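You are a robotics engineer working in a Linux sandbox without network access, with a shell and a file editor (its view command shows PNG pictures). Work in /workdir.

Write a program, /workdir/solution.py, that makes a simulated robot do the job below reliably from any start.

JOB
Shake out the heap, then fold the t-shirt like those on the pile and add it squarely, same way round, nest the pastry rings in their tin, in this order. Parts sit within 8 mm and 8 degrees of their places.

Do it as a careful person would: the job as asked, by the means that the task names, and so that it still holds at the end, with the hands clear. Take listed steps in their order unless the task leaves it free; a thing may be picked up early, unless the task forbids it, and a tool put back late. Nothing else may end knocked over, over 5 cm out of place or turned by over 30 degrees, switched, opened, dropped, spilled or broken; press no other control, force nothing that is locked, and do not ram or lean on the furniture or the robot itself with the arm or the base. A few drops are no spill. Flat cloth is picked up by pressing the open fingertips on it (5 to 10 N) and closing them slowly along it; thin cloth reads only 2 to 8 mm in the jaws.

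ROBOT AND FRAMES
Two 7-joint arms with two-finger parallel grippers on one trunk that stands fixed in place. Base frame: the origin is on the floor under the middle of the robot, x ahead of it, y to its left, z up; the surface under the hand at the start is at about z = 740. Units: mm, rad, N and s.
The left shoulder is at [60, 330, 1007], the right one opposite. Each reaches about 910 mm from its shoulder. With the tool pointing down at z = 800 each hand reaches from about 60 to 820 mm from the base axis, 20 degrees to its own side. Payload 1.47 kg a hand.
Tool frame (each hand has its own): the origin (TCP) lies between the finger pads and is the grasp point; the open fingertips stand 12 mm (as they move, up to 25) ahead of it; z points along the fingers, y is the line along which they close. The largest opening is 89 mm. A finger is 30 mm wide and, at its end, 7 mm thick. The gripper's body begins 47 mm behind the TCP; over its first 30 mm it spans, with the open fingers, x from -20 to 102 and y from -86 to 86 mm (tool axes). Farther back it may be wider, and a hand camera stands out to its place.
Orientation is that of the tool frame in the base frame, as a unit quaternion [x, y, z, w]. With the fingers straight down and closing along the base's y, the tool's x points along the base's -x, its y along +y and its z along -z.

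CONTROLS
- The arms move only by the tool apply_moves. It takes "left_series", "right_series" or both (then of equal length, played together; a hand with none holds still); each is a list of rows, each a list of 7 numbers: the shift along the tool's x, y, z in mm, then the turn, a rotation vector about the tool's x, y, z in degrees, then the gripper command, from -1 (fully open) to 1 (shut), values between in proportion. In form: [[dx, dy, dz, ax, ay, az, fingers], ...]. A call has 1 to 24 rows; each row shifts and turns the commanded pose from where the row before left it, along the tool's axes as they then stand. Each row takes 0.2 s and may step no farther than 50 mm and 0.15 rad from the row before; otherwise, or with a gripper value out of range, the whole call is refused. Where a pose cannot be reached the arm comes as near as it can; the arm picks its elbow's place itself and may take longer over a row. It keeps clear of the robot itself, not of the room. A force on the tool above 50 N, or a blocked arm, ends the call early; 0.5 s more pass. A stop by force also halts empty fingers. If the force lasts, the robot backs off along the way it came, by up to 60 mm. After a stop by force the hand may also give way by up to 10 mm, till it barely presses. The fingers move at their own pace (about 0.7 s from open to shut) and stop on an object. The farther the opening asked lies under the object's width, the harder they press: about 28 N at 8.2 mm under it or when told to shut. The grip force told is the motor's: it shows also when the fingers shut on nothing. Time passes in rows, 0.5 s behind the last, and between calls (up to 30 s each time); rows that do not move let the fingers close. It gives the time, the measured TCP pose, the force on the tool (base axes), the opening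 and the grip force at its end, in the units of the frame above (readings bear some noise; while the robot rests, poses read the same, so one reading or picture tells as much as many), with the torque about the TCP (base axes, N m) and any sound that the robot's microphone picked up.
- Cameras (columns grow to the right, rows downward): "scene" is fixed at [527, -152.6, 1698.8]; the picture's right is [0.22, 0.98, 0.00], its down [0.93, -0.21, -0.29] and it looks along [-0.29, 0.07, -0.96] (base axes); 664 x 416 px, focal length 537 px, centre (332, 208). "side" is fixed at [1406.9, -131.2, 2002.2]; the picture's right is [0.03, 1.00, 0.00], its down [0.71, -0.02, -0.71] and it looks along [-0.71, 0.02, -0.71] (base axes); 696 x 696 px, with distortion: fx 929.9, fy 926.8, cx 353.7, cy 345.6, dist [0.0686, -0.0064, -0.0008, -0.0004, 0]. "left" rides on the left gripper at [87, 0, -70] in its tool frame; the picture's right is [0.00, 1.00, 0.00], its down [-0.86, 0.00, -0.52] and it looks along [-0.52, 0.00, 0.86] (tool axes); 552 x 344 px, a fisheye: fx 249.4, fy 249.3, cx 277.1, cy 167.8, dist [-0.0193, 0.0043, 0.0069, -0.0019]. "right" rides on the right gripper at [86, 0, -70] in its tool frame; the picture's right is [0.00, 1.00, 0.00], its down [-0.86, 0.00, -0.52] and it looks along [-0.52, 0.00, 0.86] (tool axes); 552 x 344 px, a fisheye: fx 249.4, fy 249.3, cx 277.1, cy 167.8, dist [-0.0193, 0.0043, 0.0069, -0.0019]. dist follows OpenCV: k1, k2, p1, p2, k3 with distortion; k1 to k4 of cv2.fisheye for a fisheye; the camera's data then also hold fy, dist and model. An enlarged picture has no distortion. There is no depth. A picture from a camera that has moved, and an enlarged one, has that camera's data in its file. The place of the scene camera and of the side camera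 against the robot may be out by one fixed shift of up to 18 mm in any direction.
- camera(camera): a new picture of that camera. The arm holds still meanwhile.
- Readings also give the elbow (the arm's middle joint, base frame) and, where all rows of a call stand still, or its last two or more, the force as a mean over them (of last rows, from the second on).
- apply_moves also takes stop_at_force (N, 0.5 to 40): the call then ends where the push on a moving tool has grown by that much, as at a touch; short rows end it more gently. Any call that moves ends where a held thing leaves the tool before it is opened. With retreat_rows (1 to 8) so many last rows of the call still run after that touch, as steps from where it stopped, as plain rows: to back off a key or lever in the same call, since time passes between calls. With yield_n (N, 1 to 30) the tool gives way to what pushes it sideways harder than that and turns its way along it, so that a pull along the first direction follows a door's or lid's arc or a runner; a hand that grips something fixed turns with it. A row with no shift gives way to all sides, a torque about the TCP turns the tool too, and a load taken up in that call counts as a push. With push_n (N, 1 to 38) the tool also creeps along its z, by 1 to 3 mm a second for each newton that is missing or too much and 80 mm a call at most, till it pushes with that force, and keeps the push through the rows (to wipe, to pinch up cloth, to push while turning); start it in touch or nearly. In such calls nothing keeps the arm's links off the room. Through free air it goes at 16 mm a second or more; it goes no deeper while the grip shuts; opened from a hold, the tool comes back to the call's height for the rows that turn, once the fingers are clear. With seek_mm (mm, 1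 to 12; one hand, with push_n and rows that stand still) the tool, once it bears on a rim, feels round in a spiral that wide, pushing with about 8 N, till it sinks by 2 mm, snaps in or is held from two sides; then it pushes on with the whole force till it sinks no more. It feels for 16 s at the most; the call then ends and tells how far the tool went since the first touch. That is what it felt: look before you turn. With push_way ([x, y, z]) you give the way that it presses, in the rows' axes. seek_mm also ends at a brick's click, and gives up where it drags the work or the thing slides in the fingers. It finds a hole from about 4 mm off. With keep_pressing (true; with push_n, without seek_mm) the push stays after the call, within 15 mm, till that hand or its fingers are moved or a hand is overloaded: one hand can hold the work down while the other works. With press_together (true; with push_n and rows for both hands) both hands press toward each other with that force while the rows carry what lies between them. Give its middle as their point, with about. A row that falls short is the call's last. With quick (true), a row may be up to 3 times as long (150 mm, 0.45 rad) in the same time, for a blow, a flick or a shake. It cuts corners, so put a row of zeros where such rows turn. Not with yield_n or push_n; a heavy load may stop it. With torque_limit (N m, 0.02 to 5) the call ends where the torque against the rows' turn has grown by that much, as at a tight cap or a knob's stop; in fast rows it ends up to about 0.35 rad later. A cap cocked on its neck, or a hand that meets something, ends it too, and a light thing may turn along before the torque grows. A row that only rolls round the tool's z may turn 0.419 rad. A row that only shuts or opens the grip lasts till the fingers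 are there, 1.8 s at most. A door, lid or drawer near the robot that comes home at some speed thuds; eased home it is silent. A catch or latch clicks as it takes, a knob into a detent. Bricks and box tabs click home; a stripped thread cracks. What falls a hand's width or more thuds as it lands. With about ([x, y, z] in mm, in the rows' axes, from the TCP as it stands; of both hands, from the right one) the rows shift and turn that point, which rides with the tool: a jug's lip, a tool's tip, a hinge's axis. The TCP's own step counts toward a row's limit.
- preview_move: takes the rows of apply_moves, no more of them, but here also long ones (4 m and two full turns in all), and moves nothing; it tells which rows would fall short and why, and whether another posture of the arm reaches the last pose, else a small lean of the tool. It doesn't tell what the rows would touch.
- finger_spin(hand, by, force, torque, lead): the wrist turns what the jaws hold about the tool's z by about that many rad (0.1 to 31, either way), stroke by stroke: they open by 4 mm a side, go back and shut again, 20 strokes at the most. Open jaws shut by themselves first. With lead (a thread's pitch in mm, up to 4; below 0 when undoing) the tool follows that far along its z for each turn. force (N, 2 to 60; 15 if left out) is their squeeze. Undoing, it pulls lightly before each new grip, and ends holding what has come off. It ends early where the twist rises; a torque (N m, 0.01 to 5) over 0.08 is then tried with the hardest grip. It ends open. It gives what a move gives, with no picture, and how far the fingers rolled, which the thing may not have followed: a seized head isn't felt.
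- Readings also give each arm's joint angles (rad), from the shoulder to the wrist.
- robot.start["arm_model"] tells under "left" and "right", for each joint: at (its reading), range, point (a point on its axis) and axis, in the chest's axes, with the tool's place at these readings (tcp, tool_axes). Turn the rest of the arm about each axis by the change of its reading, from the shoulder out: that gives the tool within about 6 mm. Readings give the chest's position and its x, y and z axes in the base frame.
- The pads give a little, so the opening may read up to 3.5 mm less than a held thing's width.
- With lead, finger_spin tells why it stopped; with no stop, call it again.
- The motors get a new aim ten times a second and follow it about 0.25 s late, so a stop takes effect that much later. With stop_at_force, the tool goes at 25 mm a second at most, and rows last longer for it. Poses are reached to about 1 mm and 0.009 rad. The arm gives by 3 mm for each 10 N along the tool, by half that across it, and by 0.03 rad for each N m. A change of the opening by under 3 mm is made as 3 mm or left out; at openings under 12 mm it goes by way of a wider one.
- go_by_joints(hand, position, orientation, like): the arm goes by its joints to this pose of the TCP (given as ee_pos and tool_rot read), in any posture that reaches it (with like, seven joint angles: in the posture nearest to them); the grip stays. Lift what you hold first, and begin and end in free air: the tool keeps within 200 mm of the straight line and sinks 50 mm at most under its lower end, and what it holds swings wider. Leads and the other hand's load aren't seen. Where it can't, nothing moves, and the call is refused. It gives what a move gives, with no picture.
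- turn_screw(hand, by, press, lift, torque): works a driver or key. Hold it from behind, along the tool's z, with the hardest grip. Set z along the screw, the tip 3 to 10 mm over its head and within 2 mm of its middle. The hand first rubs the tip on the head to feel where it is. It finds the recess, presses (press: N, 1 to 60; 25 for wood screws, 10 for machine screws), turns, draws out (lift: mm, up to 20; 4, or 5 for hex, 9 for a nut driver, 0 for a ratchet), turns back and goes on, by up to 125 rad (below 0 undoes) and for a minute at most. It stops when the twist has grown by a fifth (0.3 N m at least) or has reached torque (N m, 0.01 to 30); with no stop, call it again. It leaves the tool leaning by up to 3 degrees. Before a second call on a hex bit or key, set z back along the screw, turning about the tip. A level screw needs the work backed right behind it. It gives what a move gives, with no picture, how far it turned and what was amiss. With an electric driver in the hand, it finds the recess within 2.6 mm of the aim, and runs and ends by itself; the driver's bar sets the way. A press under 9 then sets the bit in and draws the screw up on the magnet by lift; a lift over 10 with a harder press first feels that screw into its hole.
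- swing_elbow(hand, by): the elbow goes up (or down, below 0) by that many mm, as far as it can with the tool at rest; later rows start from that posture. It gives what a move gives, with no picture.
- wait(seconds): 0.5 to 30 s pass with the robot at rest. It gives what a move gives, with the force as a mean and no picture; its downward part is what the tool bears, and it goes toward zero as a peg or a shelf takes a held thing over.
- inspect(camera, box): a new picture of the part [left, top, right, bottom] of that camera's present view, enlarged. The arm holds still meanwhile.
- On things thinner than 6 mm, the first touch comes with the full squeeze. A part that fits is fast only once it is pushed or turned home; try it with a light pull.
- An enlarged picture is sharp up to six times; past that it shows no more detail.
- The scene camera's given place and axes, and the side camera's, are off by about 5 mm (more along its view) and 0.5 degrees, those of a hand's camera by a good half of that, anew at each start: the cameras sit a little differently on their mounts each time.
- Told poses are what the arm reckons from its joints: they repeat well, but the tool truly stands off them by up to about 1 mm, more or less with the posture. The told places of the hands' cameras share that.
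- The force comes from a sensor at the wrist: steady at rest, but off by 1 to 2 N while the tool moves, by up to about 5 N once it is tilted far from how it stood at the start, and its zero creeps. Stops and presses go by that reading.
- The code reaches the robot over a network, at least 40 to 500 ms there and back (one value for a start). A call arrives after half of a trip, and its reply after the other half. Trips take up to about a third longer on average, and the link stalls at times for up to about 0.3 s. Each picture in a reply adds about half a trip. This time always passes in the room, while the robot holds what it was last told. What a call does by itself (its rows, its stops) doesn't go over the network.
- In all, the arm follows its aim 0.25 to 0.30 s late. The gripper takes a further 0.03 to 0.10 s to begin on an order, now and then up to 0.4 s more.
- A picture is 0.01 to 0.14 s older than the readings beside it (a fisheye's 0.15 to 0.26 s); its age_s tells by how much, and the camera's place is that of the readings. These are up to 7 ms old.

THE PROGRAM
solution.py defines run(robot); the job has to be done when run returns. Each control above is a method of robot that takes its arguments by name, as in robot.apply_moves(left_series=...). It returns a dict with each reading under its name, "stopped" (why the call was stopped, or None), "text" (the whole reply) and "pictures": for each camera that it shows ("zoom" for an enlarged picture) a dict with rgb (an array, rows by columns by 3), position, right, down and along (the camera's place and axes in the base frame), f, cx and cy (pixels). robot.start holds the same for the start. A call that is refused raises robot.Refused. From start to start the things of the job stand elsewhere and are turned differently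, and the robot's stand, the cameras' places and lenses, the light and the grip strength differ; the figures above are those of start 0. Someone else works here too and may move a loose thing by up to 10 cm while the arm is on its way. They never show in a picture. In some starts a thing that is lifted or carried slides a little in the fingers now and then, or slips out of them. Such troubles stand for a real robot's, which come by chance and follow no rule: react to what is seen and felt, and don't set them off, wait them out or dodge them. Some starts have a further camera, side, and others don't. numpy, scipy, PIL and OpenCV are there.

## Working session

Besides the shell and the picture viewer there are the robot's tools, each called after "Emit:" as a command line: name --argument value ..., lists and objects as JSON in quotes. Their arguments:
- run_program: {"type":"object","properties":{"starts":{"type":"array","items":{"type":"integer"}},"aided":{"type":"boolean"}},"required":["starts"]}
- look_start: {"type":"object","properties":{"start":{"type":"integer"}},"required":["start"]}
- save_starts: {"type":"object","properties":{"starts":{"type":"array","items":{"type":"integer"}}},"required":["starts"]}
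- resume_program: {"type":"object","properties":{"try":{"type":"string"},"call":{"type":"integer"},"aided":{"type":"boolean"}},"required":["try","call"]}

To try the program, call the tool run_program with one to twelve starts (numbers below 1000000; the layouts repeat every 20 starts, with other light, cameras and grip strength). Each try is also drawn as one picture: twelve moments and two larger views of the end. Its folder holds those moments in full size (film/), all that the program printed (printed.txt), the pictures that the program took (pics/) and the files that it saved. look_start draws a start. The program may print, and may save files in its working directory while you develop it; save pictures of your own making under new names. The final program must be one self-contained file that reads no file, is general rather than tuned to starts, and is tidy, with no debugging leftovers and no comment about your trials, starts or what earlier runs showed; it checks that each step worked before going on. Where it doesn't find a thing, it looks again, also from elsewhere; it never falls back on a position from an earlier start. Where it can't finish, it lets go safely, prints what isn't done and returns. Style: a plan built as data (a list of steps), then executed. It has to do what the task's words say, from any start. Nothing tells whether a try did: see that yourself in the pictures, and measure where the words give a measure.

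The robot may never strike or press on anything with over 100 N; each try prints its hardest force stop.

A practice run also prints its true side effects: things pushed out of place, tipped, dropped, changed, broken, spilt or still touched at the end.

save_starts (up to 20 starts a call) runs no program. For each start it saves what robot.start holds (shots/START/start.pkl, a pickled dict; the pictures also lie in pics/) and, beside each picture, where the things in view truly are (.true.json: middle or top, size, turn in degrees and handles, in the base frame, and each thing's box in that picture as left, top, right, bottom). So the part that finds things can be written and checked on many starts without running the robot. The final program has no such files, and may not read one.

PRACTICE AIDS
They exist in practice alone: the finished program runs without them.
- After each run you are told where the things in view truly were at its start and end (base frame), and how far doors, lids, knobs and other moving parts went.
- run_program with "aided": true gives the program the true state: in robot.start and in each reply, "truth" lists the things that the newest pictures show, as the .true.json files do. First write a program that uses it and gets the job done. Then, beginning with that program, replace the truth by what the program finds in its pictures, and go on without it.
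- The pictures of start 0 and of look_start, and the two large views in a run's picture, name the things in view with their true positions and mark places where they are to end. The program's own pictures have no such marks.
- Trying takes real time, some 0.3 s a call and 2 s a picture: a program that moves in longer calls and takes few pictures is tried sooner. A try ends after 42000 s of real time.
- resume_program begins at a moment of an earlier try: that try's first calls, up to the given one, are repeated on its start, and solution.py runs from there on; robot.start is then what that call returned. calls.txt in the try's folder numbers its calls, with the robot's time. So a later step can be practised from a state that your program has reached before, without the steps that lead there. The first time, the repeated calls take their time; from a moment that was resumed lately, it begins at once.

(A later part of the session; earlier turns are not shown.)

View /workdir/runs/022_start96/film.png

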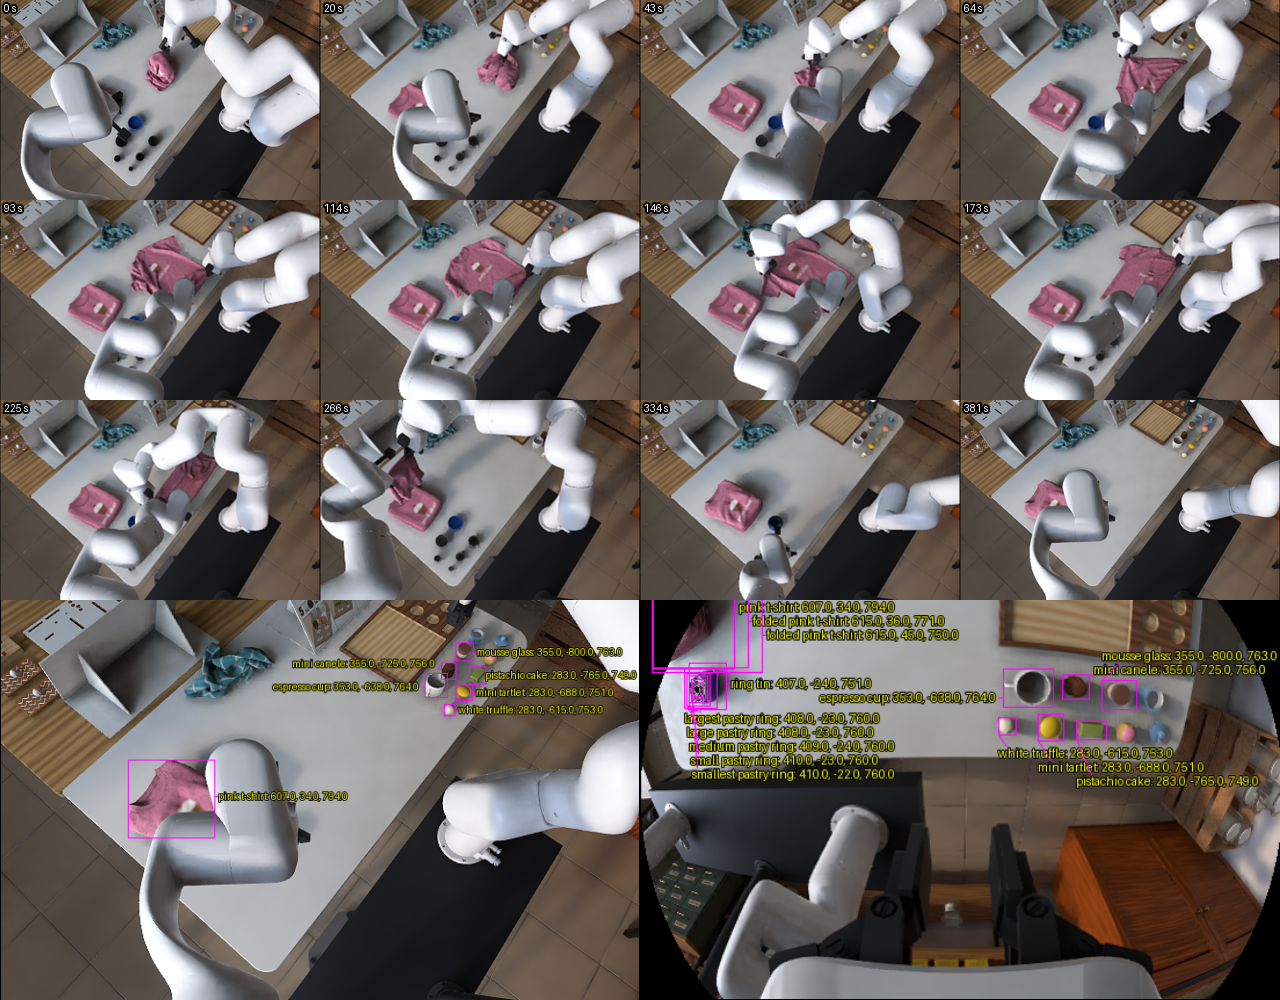

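View /workdir/runs/022_start95/film.png

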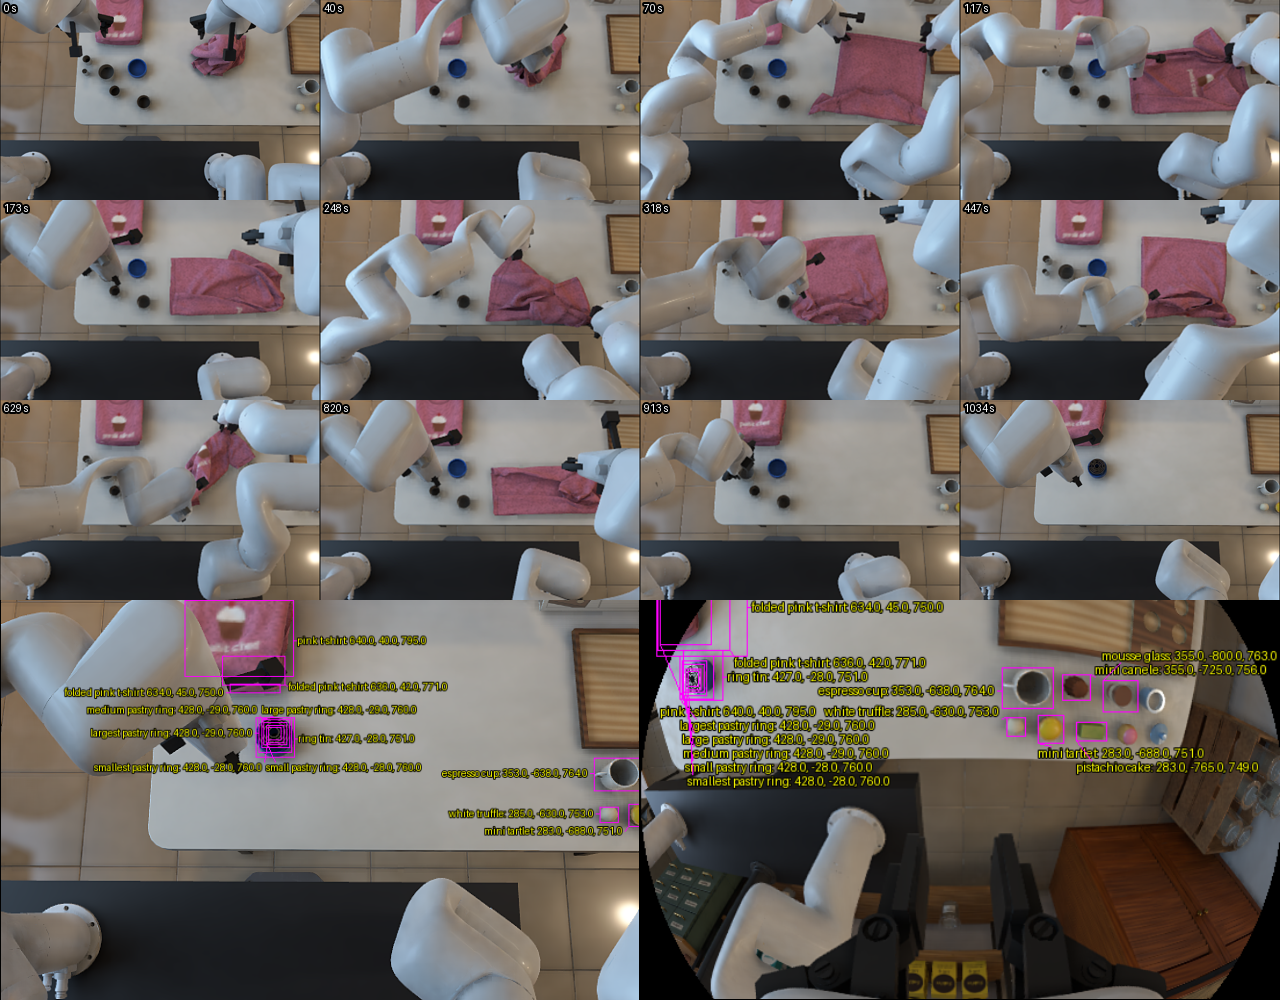

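```bash
cd /workdir; sed -n 327,640p solution.py
```

```text
            size, angle = size[::-1], angle + 90
        collar = np.array(middle) - self.points[self.printed[self.mask]].mean(0) if self.face_up else unit(0)
        return Frame(np.array(middle), wrap(wrap(angle, bearing(collar), 180))), np.array(size) + TopView.CELL

    def inward(self, tip):
        """The way from a point of the outline into the cloth."""
        way = self.points[np.linalg.norm(self.points - tip, axis=1) < 50].mean(0) - tip
        return way / length(way)

    def corner(self, near, toward):
        """The cloth's corner that is nearest to a place and points toward a bearing."""
        distance = np.linalg.norm(self.points - near, axis=1)
        close = self.points[distance < distance.min() + 30]
        return close[np.argmax(close @ unit(toward))]

    def ends(self, frame, left, width=10.):
        """Where the cloth begins and ends along a line that runs ahead in a frame."""
        local = frame.local(self.points)
        off = abs(local[:, 1] - left)
        along = local[off < off.min() + width, 0]
        return along.min(), along.max()

    def flank(self, frame, side, stations):
        """How far the cloth reaches out to one side of a frame, at each station along it."""
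        local = frame.local(self.points)
        return np.array([np.max(side * local[abs(local[:, 0] - s) < 3, 1], initial=-500.) for s in stations])

    def centre_line(self, frame, stations):
        """The frame that runs along the middle of a folded shirt, and the shirt's width at each station."""
        left, right = (self.flank(frame, side, stations) for side in (1, -1))
        slope, offset = straight_line(stations, (left - right) / 2)
        return Frame(frame.world(0, offset), frame.heading + np.degrees(np.arctan(slope))), left + right

    def print_like(self, model, frame):
        """Where a frame on the model comes to lie when its print is laid over this one, and which share of it fits."""
        middle, radius = np.int32((frame.origin - TopView.ORIGIN) / TopView.CELL), 65
        template = np.pad(model.printed, radius)[tuple(slice(cell, cell + 2 * radius + 1) for cell in middle)]
        cell, score, turn = best_match(self.printed, template, np.arange(-24., 25., 1.5))
        return Frame(frame.origin + TopView.CELL * (cell - middle), frame.heading + turn), score / template.sum()


def straight_line(stations, values):
    """Slope and offset of the line through most of the values."""
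    first, second = np.triu_indices(len(stations), 3)
    slope = np.median((values[second] - values[first]) / (stations[second] - stations[first]))
    return slope, np.median(values - slope * stations)


def score_of(found):
    return found[1]


def best_match(image, template, turns):
    """The cell, score and turn at which a square template, turned about its middle, fits an image best."""
    radius = len(template) // 2
    padded = np.pad(np.float32(image), radius)

    def match(turn):
        turned = cv2.warpAffine(np.float32(template), cv2.getRotationMatrix2D((radius, radius), turn, 1), template.shape)
        _, score, _, cell = cv2.minMaxLoc(cv2.matchTemplate(padded, turned, cv2.TM_CCORR))
        return np.array(cell[::-1]), score, turn
    return max(map(match, turns), key=score_of)


def signed_distance(mask, cell):
    """How far each cell lies outside the mask; below zero within it."""
    return cell * np.where(mask, .5 - ndimage.distance_transform_edt(mask), ndimage.distance_transform_edt(~mask) - .5)


class Outline:
    """The outline of a spread t-shirt, laid over a patch of cloth as well as it goes. Its frame stands on the hem."""

    def __init__(self, patch, heading=0., within=180.):
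        self.distance = signed_distance(patch.mask, TopView.CELL)
        rough = self.search(patch.mask, heading + np.arange(-within, within, 3.))
        samples = np.vstack([self.samples(part, side) for part in SHIRT_PARTS for side in (1, -1)])
        best = least_squares(lambda x: self.misses(Frame(x[:2], x[2]), samples), [*rough.origin, rough.heading],
                             loss='arctan', f_scale=6, x_scale=[1, 1, .25]).x
        self.frame = Frame(best[:2], wrap(best[2]))

    @staticmethod
    def search(mask, headings):
        cell, radius, middle = 2 * TopView.CELL, 75, NECK_CORNER[0] / 2
        polygon = np.vstack([HALF_SHIRT, HALF_SHIRT[-2:0:-1] * [1, -1]]) - [middle, 0]
        shape = cv2.fillPoly(np.zeros((2 * radius + 1,) * 2, np.uint8), [np.int32(polygon[:, ::-1] / cell + radius + .5)], 1) > 0
        distance = signed_distance(shape, cell)
        weights = .35 * shape - np.sign(distance) * np.clip(1.5 - abs(distance) / 12, 0, 1)
        cloth = cv2.resize(np.float32(mask), None, fx=.5, fy=.5, interpolation=cv2.INTER_AREA)
        place, _, heading = best_match(cloth, weights, headings)
        return Frame(TopView.ORIGIN + cell * place - middle * unit(heading), heading)

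    @staticmethod
    def samples(part, side):
        first, last = SHIRT_PARTS[part]
        edges = zip(HALF_SHIRT[first:last], HALF_SHIRT[first + 1:last + 1])
        return np.vstack([np.linspace(a, b, int(length(b - a) / 7), endpoint=False) for a, b in edges]) * [1, side]

    def misses(self, frame, samples):
        cells = (frame.origin + samples @ np.array([frame.ahead, frame.left]) - TopView.ORIGIN) / TopView.CELL
        return ndimage.map_coordinates(self.distance, cells.T, order=1, mode='nearest')

    def shows(self, part, *sides):
        """Whether the cloth follows this part of the outline on the given sides (1 left, -1 right)."""
        return all(np.mean(abs(self.misses(self.frame, self.samples(part, side))) < 12) > .68 for side in sides)

    def heads(self, heading):
        return abs(wrap(self.frame.heading - heading)) < 26

    def place(self, point, side):
        return self.frame.world(point[0], side * point[1])


class Edges:
    """The edges that a picture shows on a level square."""

    def __init__(self, picture, xy, z, reach, cell):
        steps = np.arange(-reach, reach + cell / 2, cell)
        self.cell, self.xy = cell, np.asarray(xy) + np.stack(np.meshgrid(steps, steps, indexing='ij'), -1)
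        self.eye = picture['position'] - at(xy, z)
        pixels = project(picture, np.dstack([self.xy, np.full(self.xy.shape[:2], z)])).astype(np.float32)
        self.rgb = 12 + cv2.remap(picture['rgb'].astype(np.float32), pixels[..., 0], pixels[..., 1], cv2.INTER_CUBIC,
                                  borderMode=cv2.BORDER_REPLICATE).clip(0)
        slope = np.gradient(cv2.GaussianBlur(np.log(self.rgb[..., :2].mean(2)), (0, 0), .6 + .2 / cell), cell)
        self.strength, self.way = np.tanh(np.hypot(*slope) / .06), np.arctan2(slope[1], slope[0])
        self.blue = np.clip(3 * (self.rgb[..., 2] / self.rgb[..., 0] - 1.2), 0, 1)

    def mean_at(self, values, offsets, weights=1.):
        """For each cell, the weighted mean of the values at these offsets from it."""
        cells = np.round(offsets / self.cell).astype(int)
        middle = abs(cells).max()
        kernel = np.zeros((2 * middle + 1,) * 2, complex)
        np.add.at(kernel, tuple((middle - cells).T), weights)
        return fftconvolve(values, kernel / len(cells), 'same').real

    def facing(self, offsets, bearings, orders):
        """How well the edges at these offsets face the given ways. Order 1 asks for the brighter side to lie that way."""
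        return np.mean([self.mean_at(self.strength * np.exp(1j * n * self.way), offsets, np.exp(-1j * n * np.radians(bearings)))
                        for n in orders], 0)

    def best(self, scores):
        cell = np.unravel_index(np.argmax(scores), scores.shape)
        return self.xy[cell], scores[cell]

    def rim(self, rim, allowed=True, dark=False):
        """The middle of a rim that is brighter than its inside, or darker than its outside, and how well it shows (0 to 1)."""
        inner, outer = CIRCLE * (rim.diameter / 2 - rim.wall), CIRCLE * rim.diameter / 2
        strong, weak = (outer, inner) if dark else (inner, outer)
        return self.best(allowed * (.7 * self.facing(strong, AROUND, (1, 2, 4)) + .3 * self.facing(weak, AROUND, (2, 4))))

    def metal_rim(self, ring):
        """From close by a ring's rim mirrors the room, so it may look bright or dark."""
        return max((self.rim(ring, dark=dark) for dark in (False, True)), key=score_of)

    def tilted(self, ring, allowed):
        """The middle, score and direction of tilt of a ring's rim that shows as an ellipse."""
        def fit(squash, axis):
            rim, normals = CIRCLE * [squash, 1] * (ring.diameter - ring.wall) / 2 @ axes(axis), CIRCLE * [1, squash]
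            return *self.best(allowed * self.facing(rim, np.degrees(np.arctan2(*normals.T[::-1])) + axis, (2, 4))), axis
        return max((fit(squash, axis) for squash in (.93, .85, .77, .68) for axis in range(0, 180, 12)), key=score_of)

    def tin(self, allowed=True):
        on_rim, beside = (self.mean_at(self.blue, CIRCLE * (TIN.diameter / 2 + out)) for out in (-TIN.wall / 2, 8))
        return self.best(allowed * (on_rim - beside))

    def is_blue(self, xy, rim):
        cells = (xy + CIRCLE * (rim.diameter - rim.wall) / 2 - self.xy[0, 0]) / self.cell
        return ndimage.map_coordinates(self.blue, cells.T, order=1, mode='nearest').mean() > .5

    def lying(self, ring, step, allowed):
        """The middle, score and axis of a ring on its side: two arches, joined by shading that runs along its axis."""
        arch, lines = ring.diameter / 2 * unit(np.linspace(15, 165, 31)).T, np.linspace(-.75, .75, 9)
        rise = arch[:, 1:] / (self.eye[2] - arch[:, 1:])

        def fit(axis):
            def seen(along):
                points = along * RING_HEIGHT / 2 * unit(axis) + arch[:, :1] * unit(axis + 90)
                return points + (points - self.eye[:2]) * rise
            ends = [self.facing(end, np.degrees(np.arctan2(*np.gradient(end, axis=0).T[::-1])) + 90, (2, 4)) for end in (seen(-1), seen(1))]
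            sides = np.array([(a * RING_HEIGHT, b * ring.diameter) for a in lines for b in (-1, 1)]) / 2 @ axes(axis)
            runs = self.facing(np.vstack([seen(a) for a in lines]), axis + 90, [2]) + self.facing(sides, axis + 90, (2, 4)) / 2
            return *self.best(allowed * np.cbrt(np.prod(np.clip([*ends, runs], 0, 1), 0))), axis
        return max(map(fit, np.arange(0., 180., step)), key=score_of)

    def within(self, distance, xy):
        return np.linalg.norm(self.xy - xy, axis=2) < distance

class Stopped(Exception):
    """A move or a grip did not come off."""


Grip = namedtuple('Grip', 'xy spin inward tip', defaults=[(0., 0.)])


def shaking(places, way):
    return [{**{hand: to(place + k * np.array(way, float)) for hand, place in places.items()}, 'step': 140}
            for k in (1, -1, 1, -1, 0)]


class Job:
    """The robot and what it has seen so far."""

    def __init__(self, robot):
        self.arms = Arms(robot)
        self.pile = self.pile_size = self.model = self.cloth = self.shirt = self.folded = self.away_from = None
        self.span, self.face_up, self.on_pile = 0., False, False
        self.tin = self.socket = self.side_error = self.depth_error = None
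        self.rings, self.mistaken, self.nested, self.overviews = {}, {}, [], []

    def go(self, *legs, **options):
        """Moves, and says so if the hands did not get there."""
        if not self.arms.move(*legs, **options):
            raise Stopped(self.arms.read['stopped'] or 'a pose is out of reach')

    def park(self):
        """Brings the hands up and out of each other's way, one after the other."""
        for hand in HANDS:
            place = self.arms.place(hand)
            if place[2] < 880:
                self.arms.move({hand: to(at(place, 900), lean=(0, 0))}, step=BRISK)
        for hand in HANDS:
            if not self.holds(hand) and (not self.arms.move({hand: PARKED[hand]}, step=FAST) or self.arms.askew(hand)):
                self.arms.take_posture(hand, PARKED[hand])

    def picture_from(self, hand, goal, first=()):
        if not self.arms.move(*first, {hand: goal}, step=FAST):
            self.park()
            self.arms.move({hand: goal}, step=FAST)
        if self.arms.askew(hand) or length(self.arms.place(hand) - goal[:3]) > 18:
            self.arms.take_posture(hand, goal)
        return self.arms.call('inspect', camera=hand, box=[147, 3, 407, 263])['pictures']['zoom']

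    def look_at_cloth(self, hand=RIGHT, first=(), over=(450, -350), height=560, z=TABLE + 4):
        for xy, height in ((over, height), ((380, -280), 600), ((500, -400), 600)):
            view = TopView(self.picture_from(hand, viewpoint(xy, height, 0. if hand == RIGHT else -55.), first), z)
            found = view.patches(view.hidden_by(self.pile.corners(self.pile_size + 22), PILE_TOP))
            if found:
                self.cloth = found[0]
                return self.cloth
            first = ()
        raise Stopped('the t-shirt is not to be seen')

    def let_go_and_look(self, hands, stroke=(0., 0.), **where):
        """Opens the hands, takes them away and looks at the cloth."""
        away = {LEFT: PARKED[LEFT], RIGHT: to([450, -420, 1000])}
        return self.look_at_cloth(first=self.letting_go(hands, stroke=stroke) + [{hand: away[hand] for hand in hands}], **where)

    def view_of_pile(self, xy, height, z, first=()):
        return TopView(self.picture_from(LEFT, viewpoint(xy, height, outward(LEFT, xy)), first), z)

    def look_at_pile(self, over, height):
        """Finds the pile: the patch that shows its print and fills its rectangle."""
        for shift in ((0, 0), (60, -60), (-60, 60)):
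            for patch in self.view_of_pile(np.add(over, shift), height, PILE_TOP - 10).patches():
                frame, size = patch.box()
                if patch.face_up and patch.area > .83 * size.prod() and abs(size - FOLDED).max() < 32:
                    self.pile, self.pile_size, self.model = frame, size, patch
                    return
        raise Stopped('the pile is not to be seen')

    def clear_of_pile(self, margin):
        """The y that leaves this margin to the right of the pile."""
        return self.pile.corners(self.pile_size)[:, 1].min() - margin

    def holds(self, *hands):
        return all(.7 < self.arms.opening(hand) < 26 and self.arms.pose[hand][6] < 1 for hand in hands)

    def check_hold(self, *hands):
        if not self.holds(*hands):
            raise Stopped('the cloth slipped out')

    def tip(self, hand):
        return self.arms.place(hand) + TIP * self.arms.frame(hand).apply(UP)

    def tips_apart(self):
        return length(self.tip(LEFT) - self.tip(RIGHT))

    def pinch(self, grips, gap, hover):
        """Presses the open fingertips on the cloth and closes them along it."""
        arms, over, down = self.arms, {}, {}
        for hand, (xy, spin, _, tip) in grips.items():
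            needed = lean_needed(hand, at(xy, TABLE + TIP))
            lean = np.clip(1.1 * needed / (unit(spin) @ unit(outward(hand, xy))), -40, 40) if needed else 0.
            height = max(hover, 22. * (xy[1] < AREA_Y[0] + 25)) + 15 * abs(np.sin(np.radians(lean)))
            over[hand] = fingertips(at(xy, TABLE + height + 45), spin, lean * unit(spin) + tip, gap)
            down[hand] = fingertips(at(xy, TABLE + height), spin, lean * unit(spin) + tip)
        self.go(over, {**down, 'step': 35}, step=FAST)
        start = {hand: arms.pose[hand][:3].copy() for hand in grips}
        wait = 6 + int(max(start[hand][2] - TABLE - TIP - 8 for hand in grips) / 3.2)
        legs = [{**{hand: to() for hand in grips}, 'rows': int(np.clip(wait, 6, 10))}]
        for n, narrower in enumerate([*np.arange(gap - 5, 11, -5.), 0, 0, 0]):
            legs.append({hand: to(start[hand] + at(unit(grip.spin), 0) * 1.4 * (1 - n % 2), gap=narrower)
                         for hand, grip in grips.items()})
        arms.move(*legs, push_n=8)

    def pick_up(self, grips, gap, hover=8.):
        """Pinches until each hand has cloth; a hand that missed tries again farther in."""
        for attempt in range(3):
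            self.pinch(grips, gap + 6 * attempt, hover)
            grips = {hand: grip._replace(xy=grip.xy + 6 * grip.inward) for hand, grip in grips.items() if not self.holds(hand)}
            if not grips:
                return
            self.go({hand: to(self.arms.place(hand) + 30 * UP, gap=gap) for hand in grips})
        raise Stopped('the fingers closed on nothing')

    def free_points(self, hand):
        """The cloth that this hand can pinch without touching anything else."""
        points = self.cloth.points
        free = ((points[:, 0] > AREA_X[0]) & (points[:, 0] < AREA_X[1]) & (points[:, 1] > AREA_Y[0] - 15)
                & (points[:, 1] < AREA_Y[1]) & (np.linalg.norm(points - SHOULDER[hand][:2], axis=1) < 825)
                & (np.linalg.norm(points - SHOULDER[hand][:2], axis=1) > 215))
        if not free.any():
            raise Stopped('the cloth lies out of reach')
        return points[free]
```

```bash
cd /workdir; sed -n 641,945p solution.py; ls runs/022_start90 runs/022_start90/film; cat ripple.py | head -40
```

```text
    def farthest(self, hand, origin):
        points = self.free_points(hand)
        return points[np.argmax(np.linalg.norm(points - origin, axis=1))]

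    def pick_corners(self, corners):
        grips = {}
        for hand, corner in corners.items():
            points = self.free_points(hand)
            corner = points[np.argmin(np.linalg.norm(points - corner, axis=1))]
            inward, out = self.cloth.inward(corner), outward(hand, corner)
            spin = out if lean_needed(hand, at(corner, TABLE + TIP)) else wrap(bearing(inward), out, 180)
            grips[hand] = Grip(corner + CORNER_INSET * inward, spin, inward)
        self.pick_up(grips, CORNER_GAP, 12)

    def pick_up_end(self, frame, grip):
        """Takes the folded shirt by the two corners at the end away from its collar.

        Returns their middle, their span, and how far the left hand's corner lies ahead of the middle."""
        end = self.cloth.ends(frame, 0, 40)[0]
        left, right = (self.cloth.flank(frame, side, end + np.arange(20, 51, 10)).mean() for side in (1, -1))
        span, spin, lean, grips = max(left + right - 38, CLOSEST_SPAN), frame.heading + 90, grip.lean * frame.ahead, {}
        for hand in HANDS:
            out = (left - right - SIDE[hand] * span) / 2
            edge = self.cloth.ends(frame, out + 8 * SIDE[hand], 12)[0]
            grips[hand] = Grip(frame.world(edge + grip.inset, out), spin, frame.ahead, lean)

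        def beside(hand, shift):
            return fingertips(at(grips[hand].xy + shift, 890), spin, lean, grip.gap)
        self.go({LEFT: beside(LEFT, (-20, 220))}, step=FAST)
        self.arms.take_posture(RIGHT, beside(RIGHT, (0, -30)))
        self.pick_up({RIGHT: grips[RIGHT]}, grip.gap, 14 + grip.lean / 2)
        self.go({RIGHT: fingertips(self.tip(RIGHT) + 9 * UP, spin, lean - SPLAY * frame.left)}, {LEFT: beside(LEFT, (-20, 70)), 'step': BRISK})
        self.pick_up({LEFT: grips[LEFT]}, grip.gap, 14 + grip.lean / 2)
        left, right = (self.tip(hand)[:2] for hand in HANDS)
        return (left + right) / 2, (right - left) @ frame.left + 3, (left - right) @ frame.ahead / 2

    def letting_go(self, hands, gap=32, stroke=(0., 0.)):
        """The legs that open these hands, stroke flat what they held, and lift them."""
        pose, stroke = self.arms.pose, at(stroke, 1.5)
        return [{**{hand: to(pose[hand][:3] + UP * 1.5, gap=gap) for hand in hands}, 'rows': 3},
                {**{hand: to(pose[hand][:3] + stroke, lean=pose[hand][4:6] + stroke[:2] / 4.7) for hand in hands}, 'step': 20},
                {**{hand: to(pose[hand][:3] + stroke + 70 * UP) for hand in hands}, 'step': 35}]

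    def hang_and_lay(self, span, spins, hang, ends, start_y, widen=0.):
        """Lifts the shirt in both hands, shakes it, and lays it toward the robot till the hands are at `ends`.

        `hang` is how far it hangs under them; `widen` is added to their span if the cloth is still slack."""
        def row(x, z):
            return {hand: np.array([x, start_y + SIDE[hand] * span / 2, z]) for hand in HANDS}
        start_x, start_z = ends[LEFT][0] + hang + 32, TABLE + TIP + hang - 4
        top = row(520, max(start_z + 50, 1220))
        now = {hand: self.arms.place(hand) for hand in HANDS}
        lifted = max(900., *(p[2] for p in now.values()))
        middle, was = at(sum(now.values()) / 2, 0), now[LEFT] - now[RIGHT]
        half_turned = at(unit((90 + wrap(bearing(was), 90)) / 2), 0) * min(span, length(was)) / 2
        halfway = {hand: (middle + at(sum(top.values()) / 2, 0)) / 2 + SIDE[hand] * half_turned + 1060 * UP for hand in HANDS}
        self.go({hand: to(at(.7 * now[hand] + .3 * halfway[hand], lifted)) for hand in HANDS}, {hand: to(halfway[hand]) for hand in HANDS},
                {hand: to(top[hand], spin, (0, 0)) for hand, spin in zip(HANDS, spins)}, *shaking(top, (45, 0, 0)),
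                {**{hand: to(p) for hand, p in row(start_x, start_z).items()}, 'step': 60}, step=BRISK)
        self.check_hold(*HANDS)
        if self.arms.read['right_wrist_force'][1] - self.arms.read['left_wrist_force'][1] < 1.6:
            span = min(WIDEST_SPAN, span + widen)
        self.go({LEFT: to(ends[LEFT]), RIGHT: to([ends[RIGHT][0], ends[LEFT][1] - span + 3, ends[RIGHT][1]])})
        self.check_hold(*HANDS)


def survey(job):
    job.arms.take_posture(RIGHT, viewpoint((450, -350), 560, 0.))
    job.arms.take_posture(LEFT, viewpoint((560, 0), 520, outward(LEFT, (560, 0))))
    job.look_at_pile((560, 0), 520)


def shake_heap(job):
    """Grabs the shirt from above, as a heap or off the pile where it did not lie neatly, shakes it and drops it."""
    if job.on_pile:
        middle, clear, top, sweep = job.pile.origin, 1175., [420, -270, 1175.], [380, -255, 1140]
        job.go({LEFT: to([320, 180, 1050], -20, (0, 0))}, {RIGHT: to(at(middle, 950), 0, (0, 0))}, step=FAST)
        job.pick_up({RIGHT: Grip(middle, outward(RIGHT, middle), np.zeros(2))}, 44, PILE_TOP - TABLE + 24)
        job.on_pile = False
    else:
        middle = job.look_at_cloth(first=[{LEFT: PARKED[LEFT]}], z=TABLE + 50).points.mean(0)
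        clear, top, sweep = 980., [400, -250, 1150.], [340, -200, 1080]
        for height in (93, 60, 35):
            job.go({RIGHT: to(at(middle, TABLE + 160), 0, (0, 0), FULL_GAP)}, {RIGHT: to(at(middle, TABLE + height)), 'step': 35},
                   {RIGHT: to(gap=0)}, {RIGHT: to(), 'rows': 3}, step=FAST)
            if job.holds(RIGHT):
                break
        else:
            raise Stopped('the fingers closed on nothing')
    job.away_from = np.array([440., -470.])
    job.go({RIGHT: to(at(middle, clear))}, {RIGHT: to(top, 0)}, *shaking({RIGHT: np.array(top)}, (0, 0, 50)),
           {RIGHT: to(sweep), 'step': 45}, {RIGHT: to(at(job.away_from, 775)), 'step': 48}, step=BRISK)


def take_a_corner(job):
    """Takes the part of the shirt that lies farthest from where it was last held, which is one of its corners."""
    if any(job.holds(hand) for hand in HANDS) and job.away_from is None:
        return
    cloth = job.look_at_cloth(first=job.letting_go(HANDS, 50) + [{LEFT: PARKED[LEFT]}])
    corner = job.farthest(RIGHT, cloth.points.mean(0) if job.away_from is None else job.away_from)
    job.away_from = None
    hand = LEFT if length(corner - SHOULDER[LEFT][:2]) < 825 else RIGHT
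    job.go({OTHER[hand]: PARKED[OTHER[hand]]}, step=FAST)
    job.pick_corners({hand: corner})


def take_the_far_corner(job):
    """Hangs the shirt from the hand that holds it and draws it over the table; the free hand takes the end that trails."""
    holder = LEFT if job.holds(LEFT) else RIGHT
    free = OTHER[holder]
    top, start, end = {LEFT: ([480, -290, 1320.], [545, -355, 1265], [250, -150, 930]),
                       RIGHT: ([480, -330, 1320.], [560, -215, 1265], [260, -500, 900])}[holder]
    if length(job.arms.place(free) - PARKED[free][:3]) > 30:
        job.go(*job.letting_go([free]), {free: PARKED[free]}, step=FAST)
    place = job.arms.place(holder)
    job.go({holder: to(at(place, max(place[2], 900)))}, {holder: to(top, PARKED[holder][3], (0, 0))},
           *shaking({holder: np.array(top)}, (0, 0, 45)), {holder: to(start), 'step': 40}, {holder: to(end), 'step': 48}, step=BRISK)
    job.look_at_cloth(free, over=(490, -390) if free == RIGHT else (440, -240))
    job.pick_corners({free: job.farthest(free, end[:2])})
    job.span = min(WIDEST_SPAN, job.tips_apart() + 35)


def spread_till_the_hem_shows(job):
    """Lays the shirt out from both hands, one of them taking the corner that hung lowest, till its hem lies open."""
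    kept = 0
    for _ in range(6):
        job.hang_and_lay(job.span, (-55, 0), 355, {LEFT: (252, -150, 778), RIGHT: (262, 778)}, min(-330, -165 - job.span / 2), 22)
        left, right = (job.tip(hand)[:2] for hand in HANDS)
        cloth = job.let_go_and_look([RIGHT])
        shirt = Outline(cloth, 180., 26.)
        if not (shirt.heads(180) and shirt.shows('hem', 1, -1) and shirt.shows('side', 1, -1)):
            shirt = Outline(cloth)
        job.shirt = shirt
        if shirt.shows('hem', 1, -1) and (shirt.shows('side', 1) or shirt.shows('side', -1)):
            if shirt.heads(-90) and cloth.area > 95e3 and length(shirt.place(HEM_CORNER, -1) - left) < 60:
                return
            if shirt.heads(180) and cloth.area > 70e3 or shirt.heads(0) and cloth.area > 100e3:
                job.go(*job.letting_go([LEFT]), {LEFT: to([330, -90, 900])}, step=FAST)
                return
        points = job.free_points(RIGHT)
        lowest, kept = points[np.argmax(points @ unit(bearing(left - right) - 90))], kept + 1
        nearer_left = length(lowest - left) < length(lowest - right) + 10
        if (nearer_left or cloth.area < 55e3 or kept > 3) and length(lowest - SHOULDER[LEFT][:2]) < 830:
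            job.go(*job.letting_go([LEFT]), {LEFT: to([330, -90, 900])}, step=FAST)
            job.pick_corners({LEFT: lowest, RIGHT: cloth.corner(right, -90)})
            kept = 0
        else:
            job.pick_corners({RIGHT: lowest})
        job.span = min(WIDEST_SPAN, job.tips_apart() + 28)
        if kept > 3:
            break
    job.go(*job.letting_go([LEFT]), {LEFT: PARKED[LEFT]}, step=FAST)
    raise Stopped('the hem does not show')


def lay_by_hem(job):
    """Takes the hem by its corners and lays the shirt out, collar ahead."""
    frame = job.shirt.frame
    corners = [job.cloth.corner(job.shirt.place(HEM_CORNER, side), frame.heading + 135 * side) for side in (1, -1)]
    left, right = sorted(corners, key=lambda xy: xy @ unit(-45))
    across, grips = (left - right) / length(left - right), {}
    turn = wrap(90 - bearing(across))
    for hand, corner in zip(HANDS, (left, right)):
        if not job.holds(hand):
            spin = wrap(frame.heading + 90, outward(hand, corner) - 45 - turn / 2, 180)
            grips[hand] = Grip(corner + 11 * frame.ahead - 19 * SIDE[hand] * across, spin, frame.ahead)
    job.pick_up(grips, 32)
    span = job.tips_apart() + 16
    job.hang_and_lay(span, [wrap(90, job.arms.pose[hand][3] + turn, 180) for hand in HANDS], 425,
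                     {LEFT: (280, span / 2 - 328, 770), RIGHT: (280, 770)}, min(-335, job.clear_of_pile(170)), 10)
    cloth = job.let_go_and_look(HANDS, stroke=(-28., 0.))
    job.shirt, job.face_up = Outline(cloth, 0., 21.), cloth.face_up


def lay_flat(job):
    """A shirt that lies short or narrow has creases at its hem, and is laid out once more."""
    for allowance in (8, 14, 20):
        lay_by_hem(job)
        cloth, shirt = job.cloth, job.shirt
        shown = max(sum(shirt.shows(part, side) for side in (1, -1)) for part in ('hem', 'side'))
        if cloth.area < 110e3 or not shown:
            break
        width = np.median(sum(cloth.flank(shirt.frame, side, (20, 40, 60)) for side in (1, -1)))
        if shown == 2 and width > 2 * HEM_CORNER[1] - 7 - allowance and np.ptp(cloth.ends(shirt.frame, 0, 75)) > NECK_CORNER[0] - allowance:
            return
    job.away_from = job.shirt.place(HEM_CORNER, 1)
    raise Stopped('the t-shirt does not lie flat')


def flip_by_fold_line(job):
    """Lifts the shirt along the line of its left fold and lays it over, across the table, that side folded on top."""
    cloth, frame = job.cloth, job.shirt.frame
    local = frame.local(cloth.points)
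    local = local[(local[:, 1] > -10) & (local[:, 1] < 110)]
    at_hem = np.median(cloth.flank(frame, 1, np.arange(50, 130, 10))) - HEM_FLAP
    at_neck = np.clip(local[np.argmax(local @ [1, .25]), 1], 25, 70) + PAST_NECK
    ends = {LEFT: frame.world(cloth.ends(frame, at_hem)[0] + 21, at_hem),
            RIGHT: frame.world(cloth.ends(frame, at_neck, 3)[1] - 26, at_neck)}
    heading = bearing(ends[RIGHT] - ends[LEFT])
    job.go({LEFT: to(at(ends[LEFT] + [0, 110], 850), heading, (0, 0)), RIGHT: to(at(ends[RIGHT], 900), heading, (0, 0))}, step=FAST)
    job.pick_up({hand: Grip(xy, heading, SIDE[hand] * frame.ahead) for hand, xy in ends.items()}, FOLD_GAP)
    span = job.tips_apart() + 8
    job.hang_and_lay(span, (-90, -90), 335, {LEFT: (260, -176, 772), RIGHT: (274, 772)}, min(-178, job.clear_of_pile(8)) - span / 2)
    cloth = job.let_go_and_look(HANDS, over=(420, -360), height=520)
    job.shirt, job.face_up = Outline(cloth, -86., 15.), cloth.face_up or not job.face_up


def near_fold(job):
    """How far the folded edge lies from the shirt's middle, at the hem and at the shoulder."""
    stations = np.arange(40., 371., 10.)
    slope, offset = straight_line(stations, job.cloth.flank(job.shirt.frame, -1, stations))
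    return offset + slope * np.array([20., 380.])


def fold_first_side(job):
    """Each flip turns the shirt over and smooths its free side; the one that leaves it face down is the fold."""
    for flips in range(1, 5):
        flip_by_fold_line(job)
        shirt = job.shirt
        if job.cloth.area < 88e3 or np.ptp(job.cloth.ends(shirt.frame, 0, 75)) < 390:
            break
        if not job.face_up:
            at_hem, at_shoulder = near_fold(job)
            at_hem += np.median(job.cloth.flank(shirt.frame, 1, np.arange(20, 91, 10)))
            smooth = all(shirt.shows(part, 1) for part in ('hem', 'side', 'shoulder'))
            if smooth and abs(at_hem + HEM_FLAP - 2 * HEM_CORNER[1]) < 28 and abs(at_shoulder - NEAR_SHOULDER) < 17:
                return
            if flips > 2:
                break
    job.away_from = job.shirt.place(HEM_CORNER, -1)
    raise Stopped('the first fold does not lie right')


def fold_second_side(job):
    """Turns the far side over, by its hem corner and its sleeve."""
    cloth, frame = job.cloth, job.shirt.frame
    near = near_fold(job)
    hem = frame.local(cloth.corner(job.shirt.place(HEM_CORNER, 1), frame.heading + 135))
    sleeve = frame.local(cloth.corner(job.shirt.place(SLEEVE_TIP, 1), frame.heading + 75))
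    lines = min(HEM_WIDTH - near[0], hem[1] - 64), FAR_SHOULDER - (near[1] - NEAR_SHOULDER) / 2
    starts = {LEFT: hem + [20, -11], RIGHT: sleeve + [-6, -21]}
    job.go({LEFT: to(at(frame.world(*starts[LEFT]) + [-40, 60], 900), frame.heading, (0, 0))}, step=FAST)
    job.pick_up({hand: Grip(frame.world(*p), frame.heading, -frame.left) for hand, p in starts.items()}, 32)
    legs = [{} for _ in range(9)]
    for hand, (along, out) in starts.items():
        flap = out - np.interp(along, (20, 380), lines)
        for n, leg in enumerate(legs, 1):
            share = n / len(legs)
            xy = frame.world(along, out - (flap - FOLD_SLACK[hand] / 2) * (1 - np.cos(np.pi * share)))
            height = TABLE + 4 + 14 * share + FOLD_RISE * (flap - FOLD_SLACK[hand] / 2) * np.sin(np.pi * share)
            leg[hand] = fingertips(at(xy, height), frame.heading, share * (30 if hand == LEFT else 8) * frame.left)
    job.go(*legs)
    job.check_hold(*HANDS)
    cloth = job.let_go_and_look(HANDS, -24 * frame.left, over=frame.world(215, 0) + [40, 0], height=470, z=TABLE + 9)
    job.folded, widths = cloth.centre_line(frame, cloth.ends(frame, 0, 40)[0] + np.arange(20., 371., 10.))
    if not (150 < np.median(widths) < 196 and np.sort(widths)[-3] < 202):
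        raise Stopped('the second fold does not lie right')


def fold_and_collar(job):
    """How far along the folded shirt's frame its two ends lie."""
    return job.cloth.ends(job.folded, 0, 40)[0], job.cloth.ends(job.folded, 0, 75)[1]


def fold_in_half(job):
    """Draws the shirt to the left by its hem, within reach of both hands, and turns the hem over onto the chest."""
    frame, (hem, collar) = job.folded, fold_and_collar(job)
    middle, span, lead = job.pick_up_end(frame, HEM_GRIP)
    free = collar - frame.local(middle)[0] - HEM_GRIP.gap / 2
    fold, flap = hem + 8, free - FOLDED[0] - FOLD_LOSS

    def hands(ahead, left, height, lead, leans):
        return abreast(at(frame.world(fold + ahead, left), TABLE + height), frame.heading, span, lead, leans, (0., SPLAY))
    drag = [hands(ahead, left, height, at(lead * frame.ahead, 0), (lean, 6))
            for ahead, left, height, lean in ((-5, 0, 60, 15), (FOLDED[0] - free + DRAG_SAG, DRAG_DRIFT, DRAG_HEIGHT, 30))]
    arc = [hands(flap * along, DRAG_DRIFT * up, 22 + (flap - 28) * up, -(lead + LEFT_LAG * along) * at(along * frame.ahead, up),
                 (30, -.28 * angle)) for angle in range(0, 91, 15) for up, along in [unit(angle)]]
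    job.go(*drag, *arc, step=36)
    job.check_hold(*HANDS)
    cloth = job.let_go_and_look(HANDS, 24 * frame.ahead, over=frame.world(fold + 115, 0) + [30, 0], height=430, z=TABLE + 12)
    if abs(cloth.box()[1] - (job.pile_size + FOLDED) / 2).max() > 21:
        raise Stopped('the folded t-shirt is not the size of those on the pile')
    job.folded, _ = cloth.centre_line(frame, fold_and_collar(job)[0] + np.arange(30., 181., 6.))


def add_to_pile(job):
    """Lifts the folded shirt by the corners of its fold, turns it, and lays it on the pile from the collar on."""
    job.look_at_pile(job.pile.origin, 420)
    pile, frame, size = Frame(job.pile.world(*AIM[:2]), job.pile.heading + AIM[2]), job.folded, np.ptp(fold_and_collar(job))
    middle, span, lead = job.pick_up_end(frame, FOLD_GRIP)
    hang, end, back = size - BITE, BITE - size / 2, wrap(pile.heading + 180, frame.heading - 90)
    lifted, far = middle + 30 * frame.ahead, pile.world(end + hang + OVERSHOOT, 0)

    def hands(xy, z, heading, leans, toward_collar=-UP):
        return abreast(at(xy, z), heading, span, SQUARING * lead * toward_collar, leans, CARRY_SPLAYS)
    carry = [hands(lifted + share ** 1.3 * (far - lifted), PILE_TOP + hang + 30, np.interp(share, (0, .75), (frame.heading, back)),
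                   (np.interp(share, (0, .6, 1), (30, 0, -22)), -22 * share)) for share in np.linspace(0, 1, 9)]
    job.go(abreast(at(lifted, TABLE + 90), frame.heading, span, at(lead * frame.ahead, 0), (25, 10), (0., SPLAY)), *carry, step=40)
    job.check_hold(*HANDS)
    job.go(hands(far, PILE_TOP + hang - 8, back, (-22, -22)),
           hands(pile.world(end, 0), PILE_TOP + END_HEIGHT, back, (-END_LEAN, -END_LEAN), at(pile.ahead, 0)), step=28)
    job.on_pile = True
    job.go(*job.letting_go(HANDS, 28, -32 * pile.ahead), {RIGHT: PARKED[RIGHT]}, step=FAST)


runs/022_start90:
calls.txt
film
film.png
keep.pkl
pics
printed.txt
solution.py

runs/022_start90/film:
00_0s.png
01_25s.png
02_50s.png
03_77s.png
04_104s.png
05_137s.png
06_169s.png
07_214s.png
08_273s.png
09_342s.png
10_431s.png
11_516s.png
import sys,cv2,numpy as np,rv,strips,packet
from sol import *
from unaided import END,pile_views
ims=[]
for r in END:
    if not any(r.startswith(a) for a in sys.argv[2:]): continue
    K=rv.load(r); (x,y,yaw),*_=END[r]; fr=Frame(np.array([x,y],float),yaw+90.); a,b=pile_views(K,fr)[-2:]
    i3=a-1; j=strips.J(); j.cloth=strips.cloth(K[i3-2]); j.shirt=Outline(j.cloth,-86.,15.); near=near_fold(j)
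    c=strips.cloth(K[i3-1],749); f,w=c.centre_line(j.shirt.frame,c.ends(j.shirt.frame,0,40)[0]+np.arange(20.,371.,10.))
    h=strips.cloth(K[i3],752); g,w2=h.centre_line(f,h.ends(f,0,40)[0]+np.arange(30.,181.,6.))
    def lead(c,g):
        end=c.ends(g,0,40)[0]; l,r_=(c.flank(g,s,end+np.arange(20,51,10)).mean() for s in(1,-1)); span=max(l+r_-38,140)
        e=[c.ends(g,(l-r_-SIDE[hd]*span)/2+8*SIDE[hd],12)[0] for hd in HANDS]; return round((e[0]-e[1])/2,1),round(l+r_)
    out=[]
    for i,z in((a,772),(b,792)):
        v=TopView(K[i][1],z); p=[p for p in v.patches() if p.face_up][0]
        loc=fr.local(v.xy); m=ndimage.binary_erosion(p.mask&v.pink,iterations=3)&ndimage.binary_erosion(p.mask,iterations=8)&(loc[...,0]<45)
        L=np.log(v.rgb[...,0]); sm=lambda s:ndimage.gaussian_filter(L*m,s)/np.maximum(ndimage.gaussian_filter(m*1.,s),1e-6)
        d=(sm(1.5)-sm(8))[m]; out.append((round(100*float(d.std()),1),round(100*float(np.percentile(abs(d),97)),1)))
    print(r[-2:],'near',near.round(),'strip',w[[1,9,18,27,34]].round(),'half',h.box()[1].round(),'turn',round(g.heading-f.heading,1),'lead hem',lead(c,f),'lead fold',lead(h,g),'ripple',out)
    row=[]
    for i,z in((i3-1,749),(i3,752)):
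        im,P=packet.ortho(K[i][1],Frame(f.world(215,0),f.heading),z,R=260,cell=1.15); im=np.ascontiguousarray(im[:,115:340]); cv2.putText(im,f'{r[-2:]}:{i}',(4,24),0,.7,(255,255,0),2); row.append(im)
    im,P=packet.ortho(K[b][1],fr,792,R=260,cell=1.15); row.append(im[:,115:340][:,::-1]); ims.append(np.clip(np.hstack(row)*1.25,0,255).astype(np.uint8))
cv2.imwrite(sys.argv[1],rv.mont(ims,3,660)[...,::-1])
```

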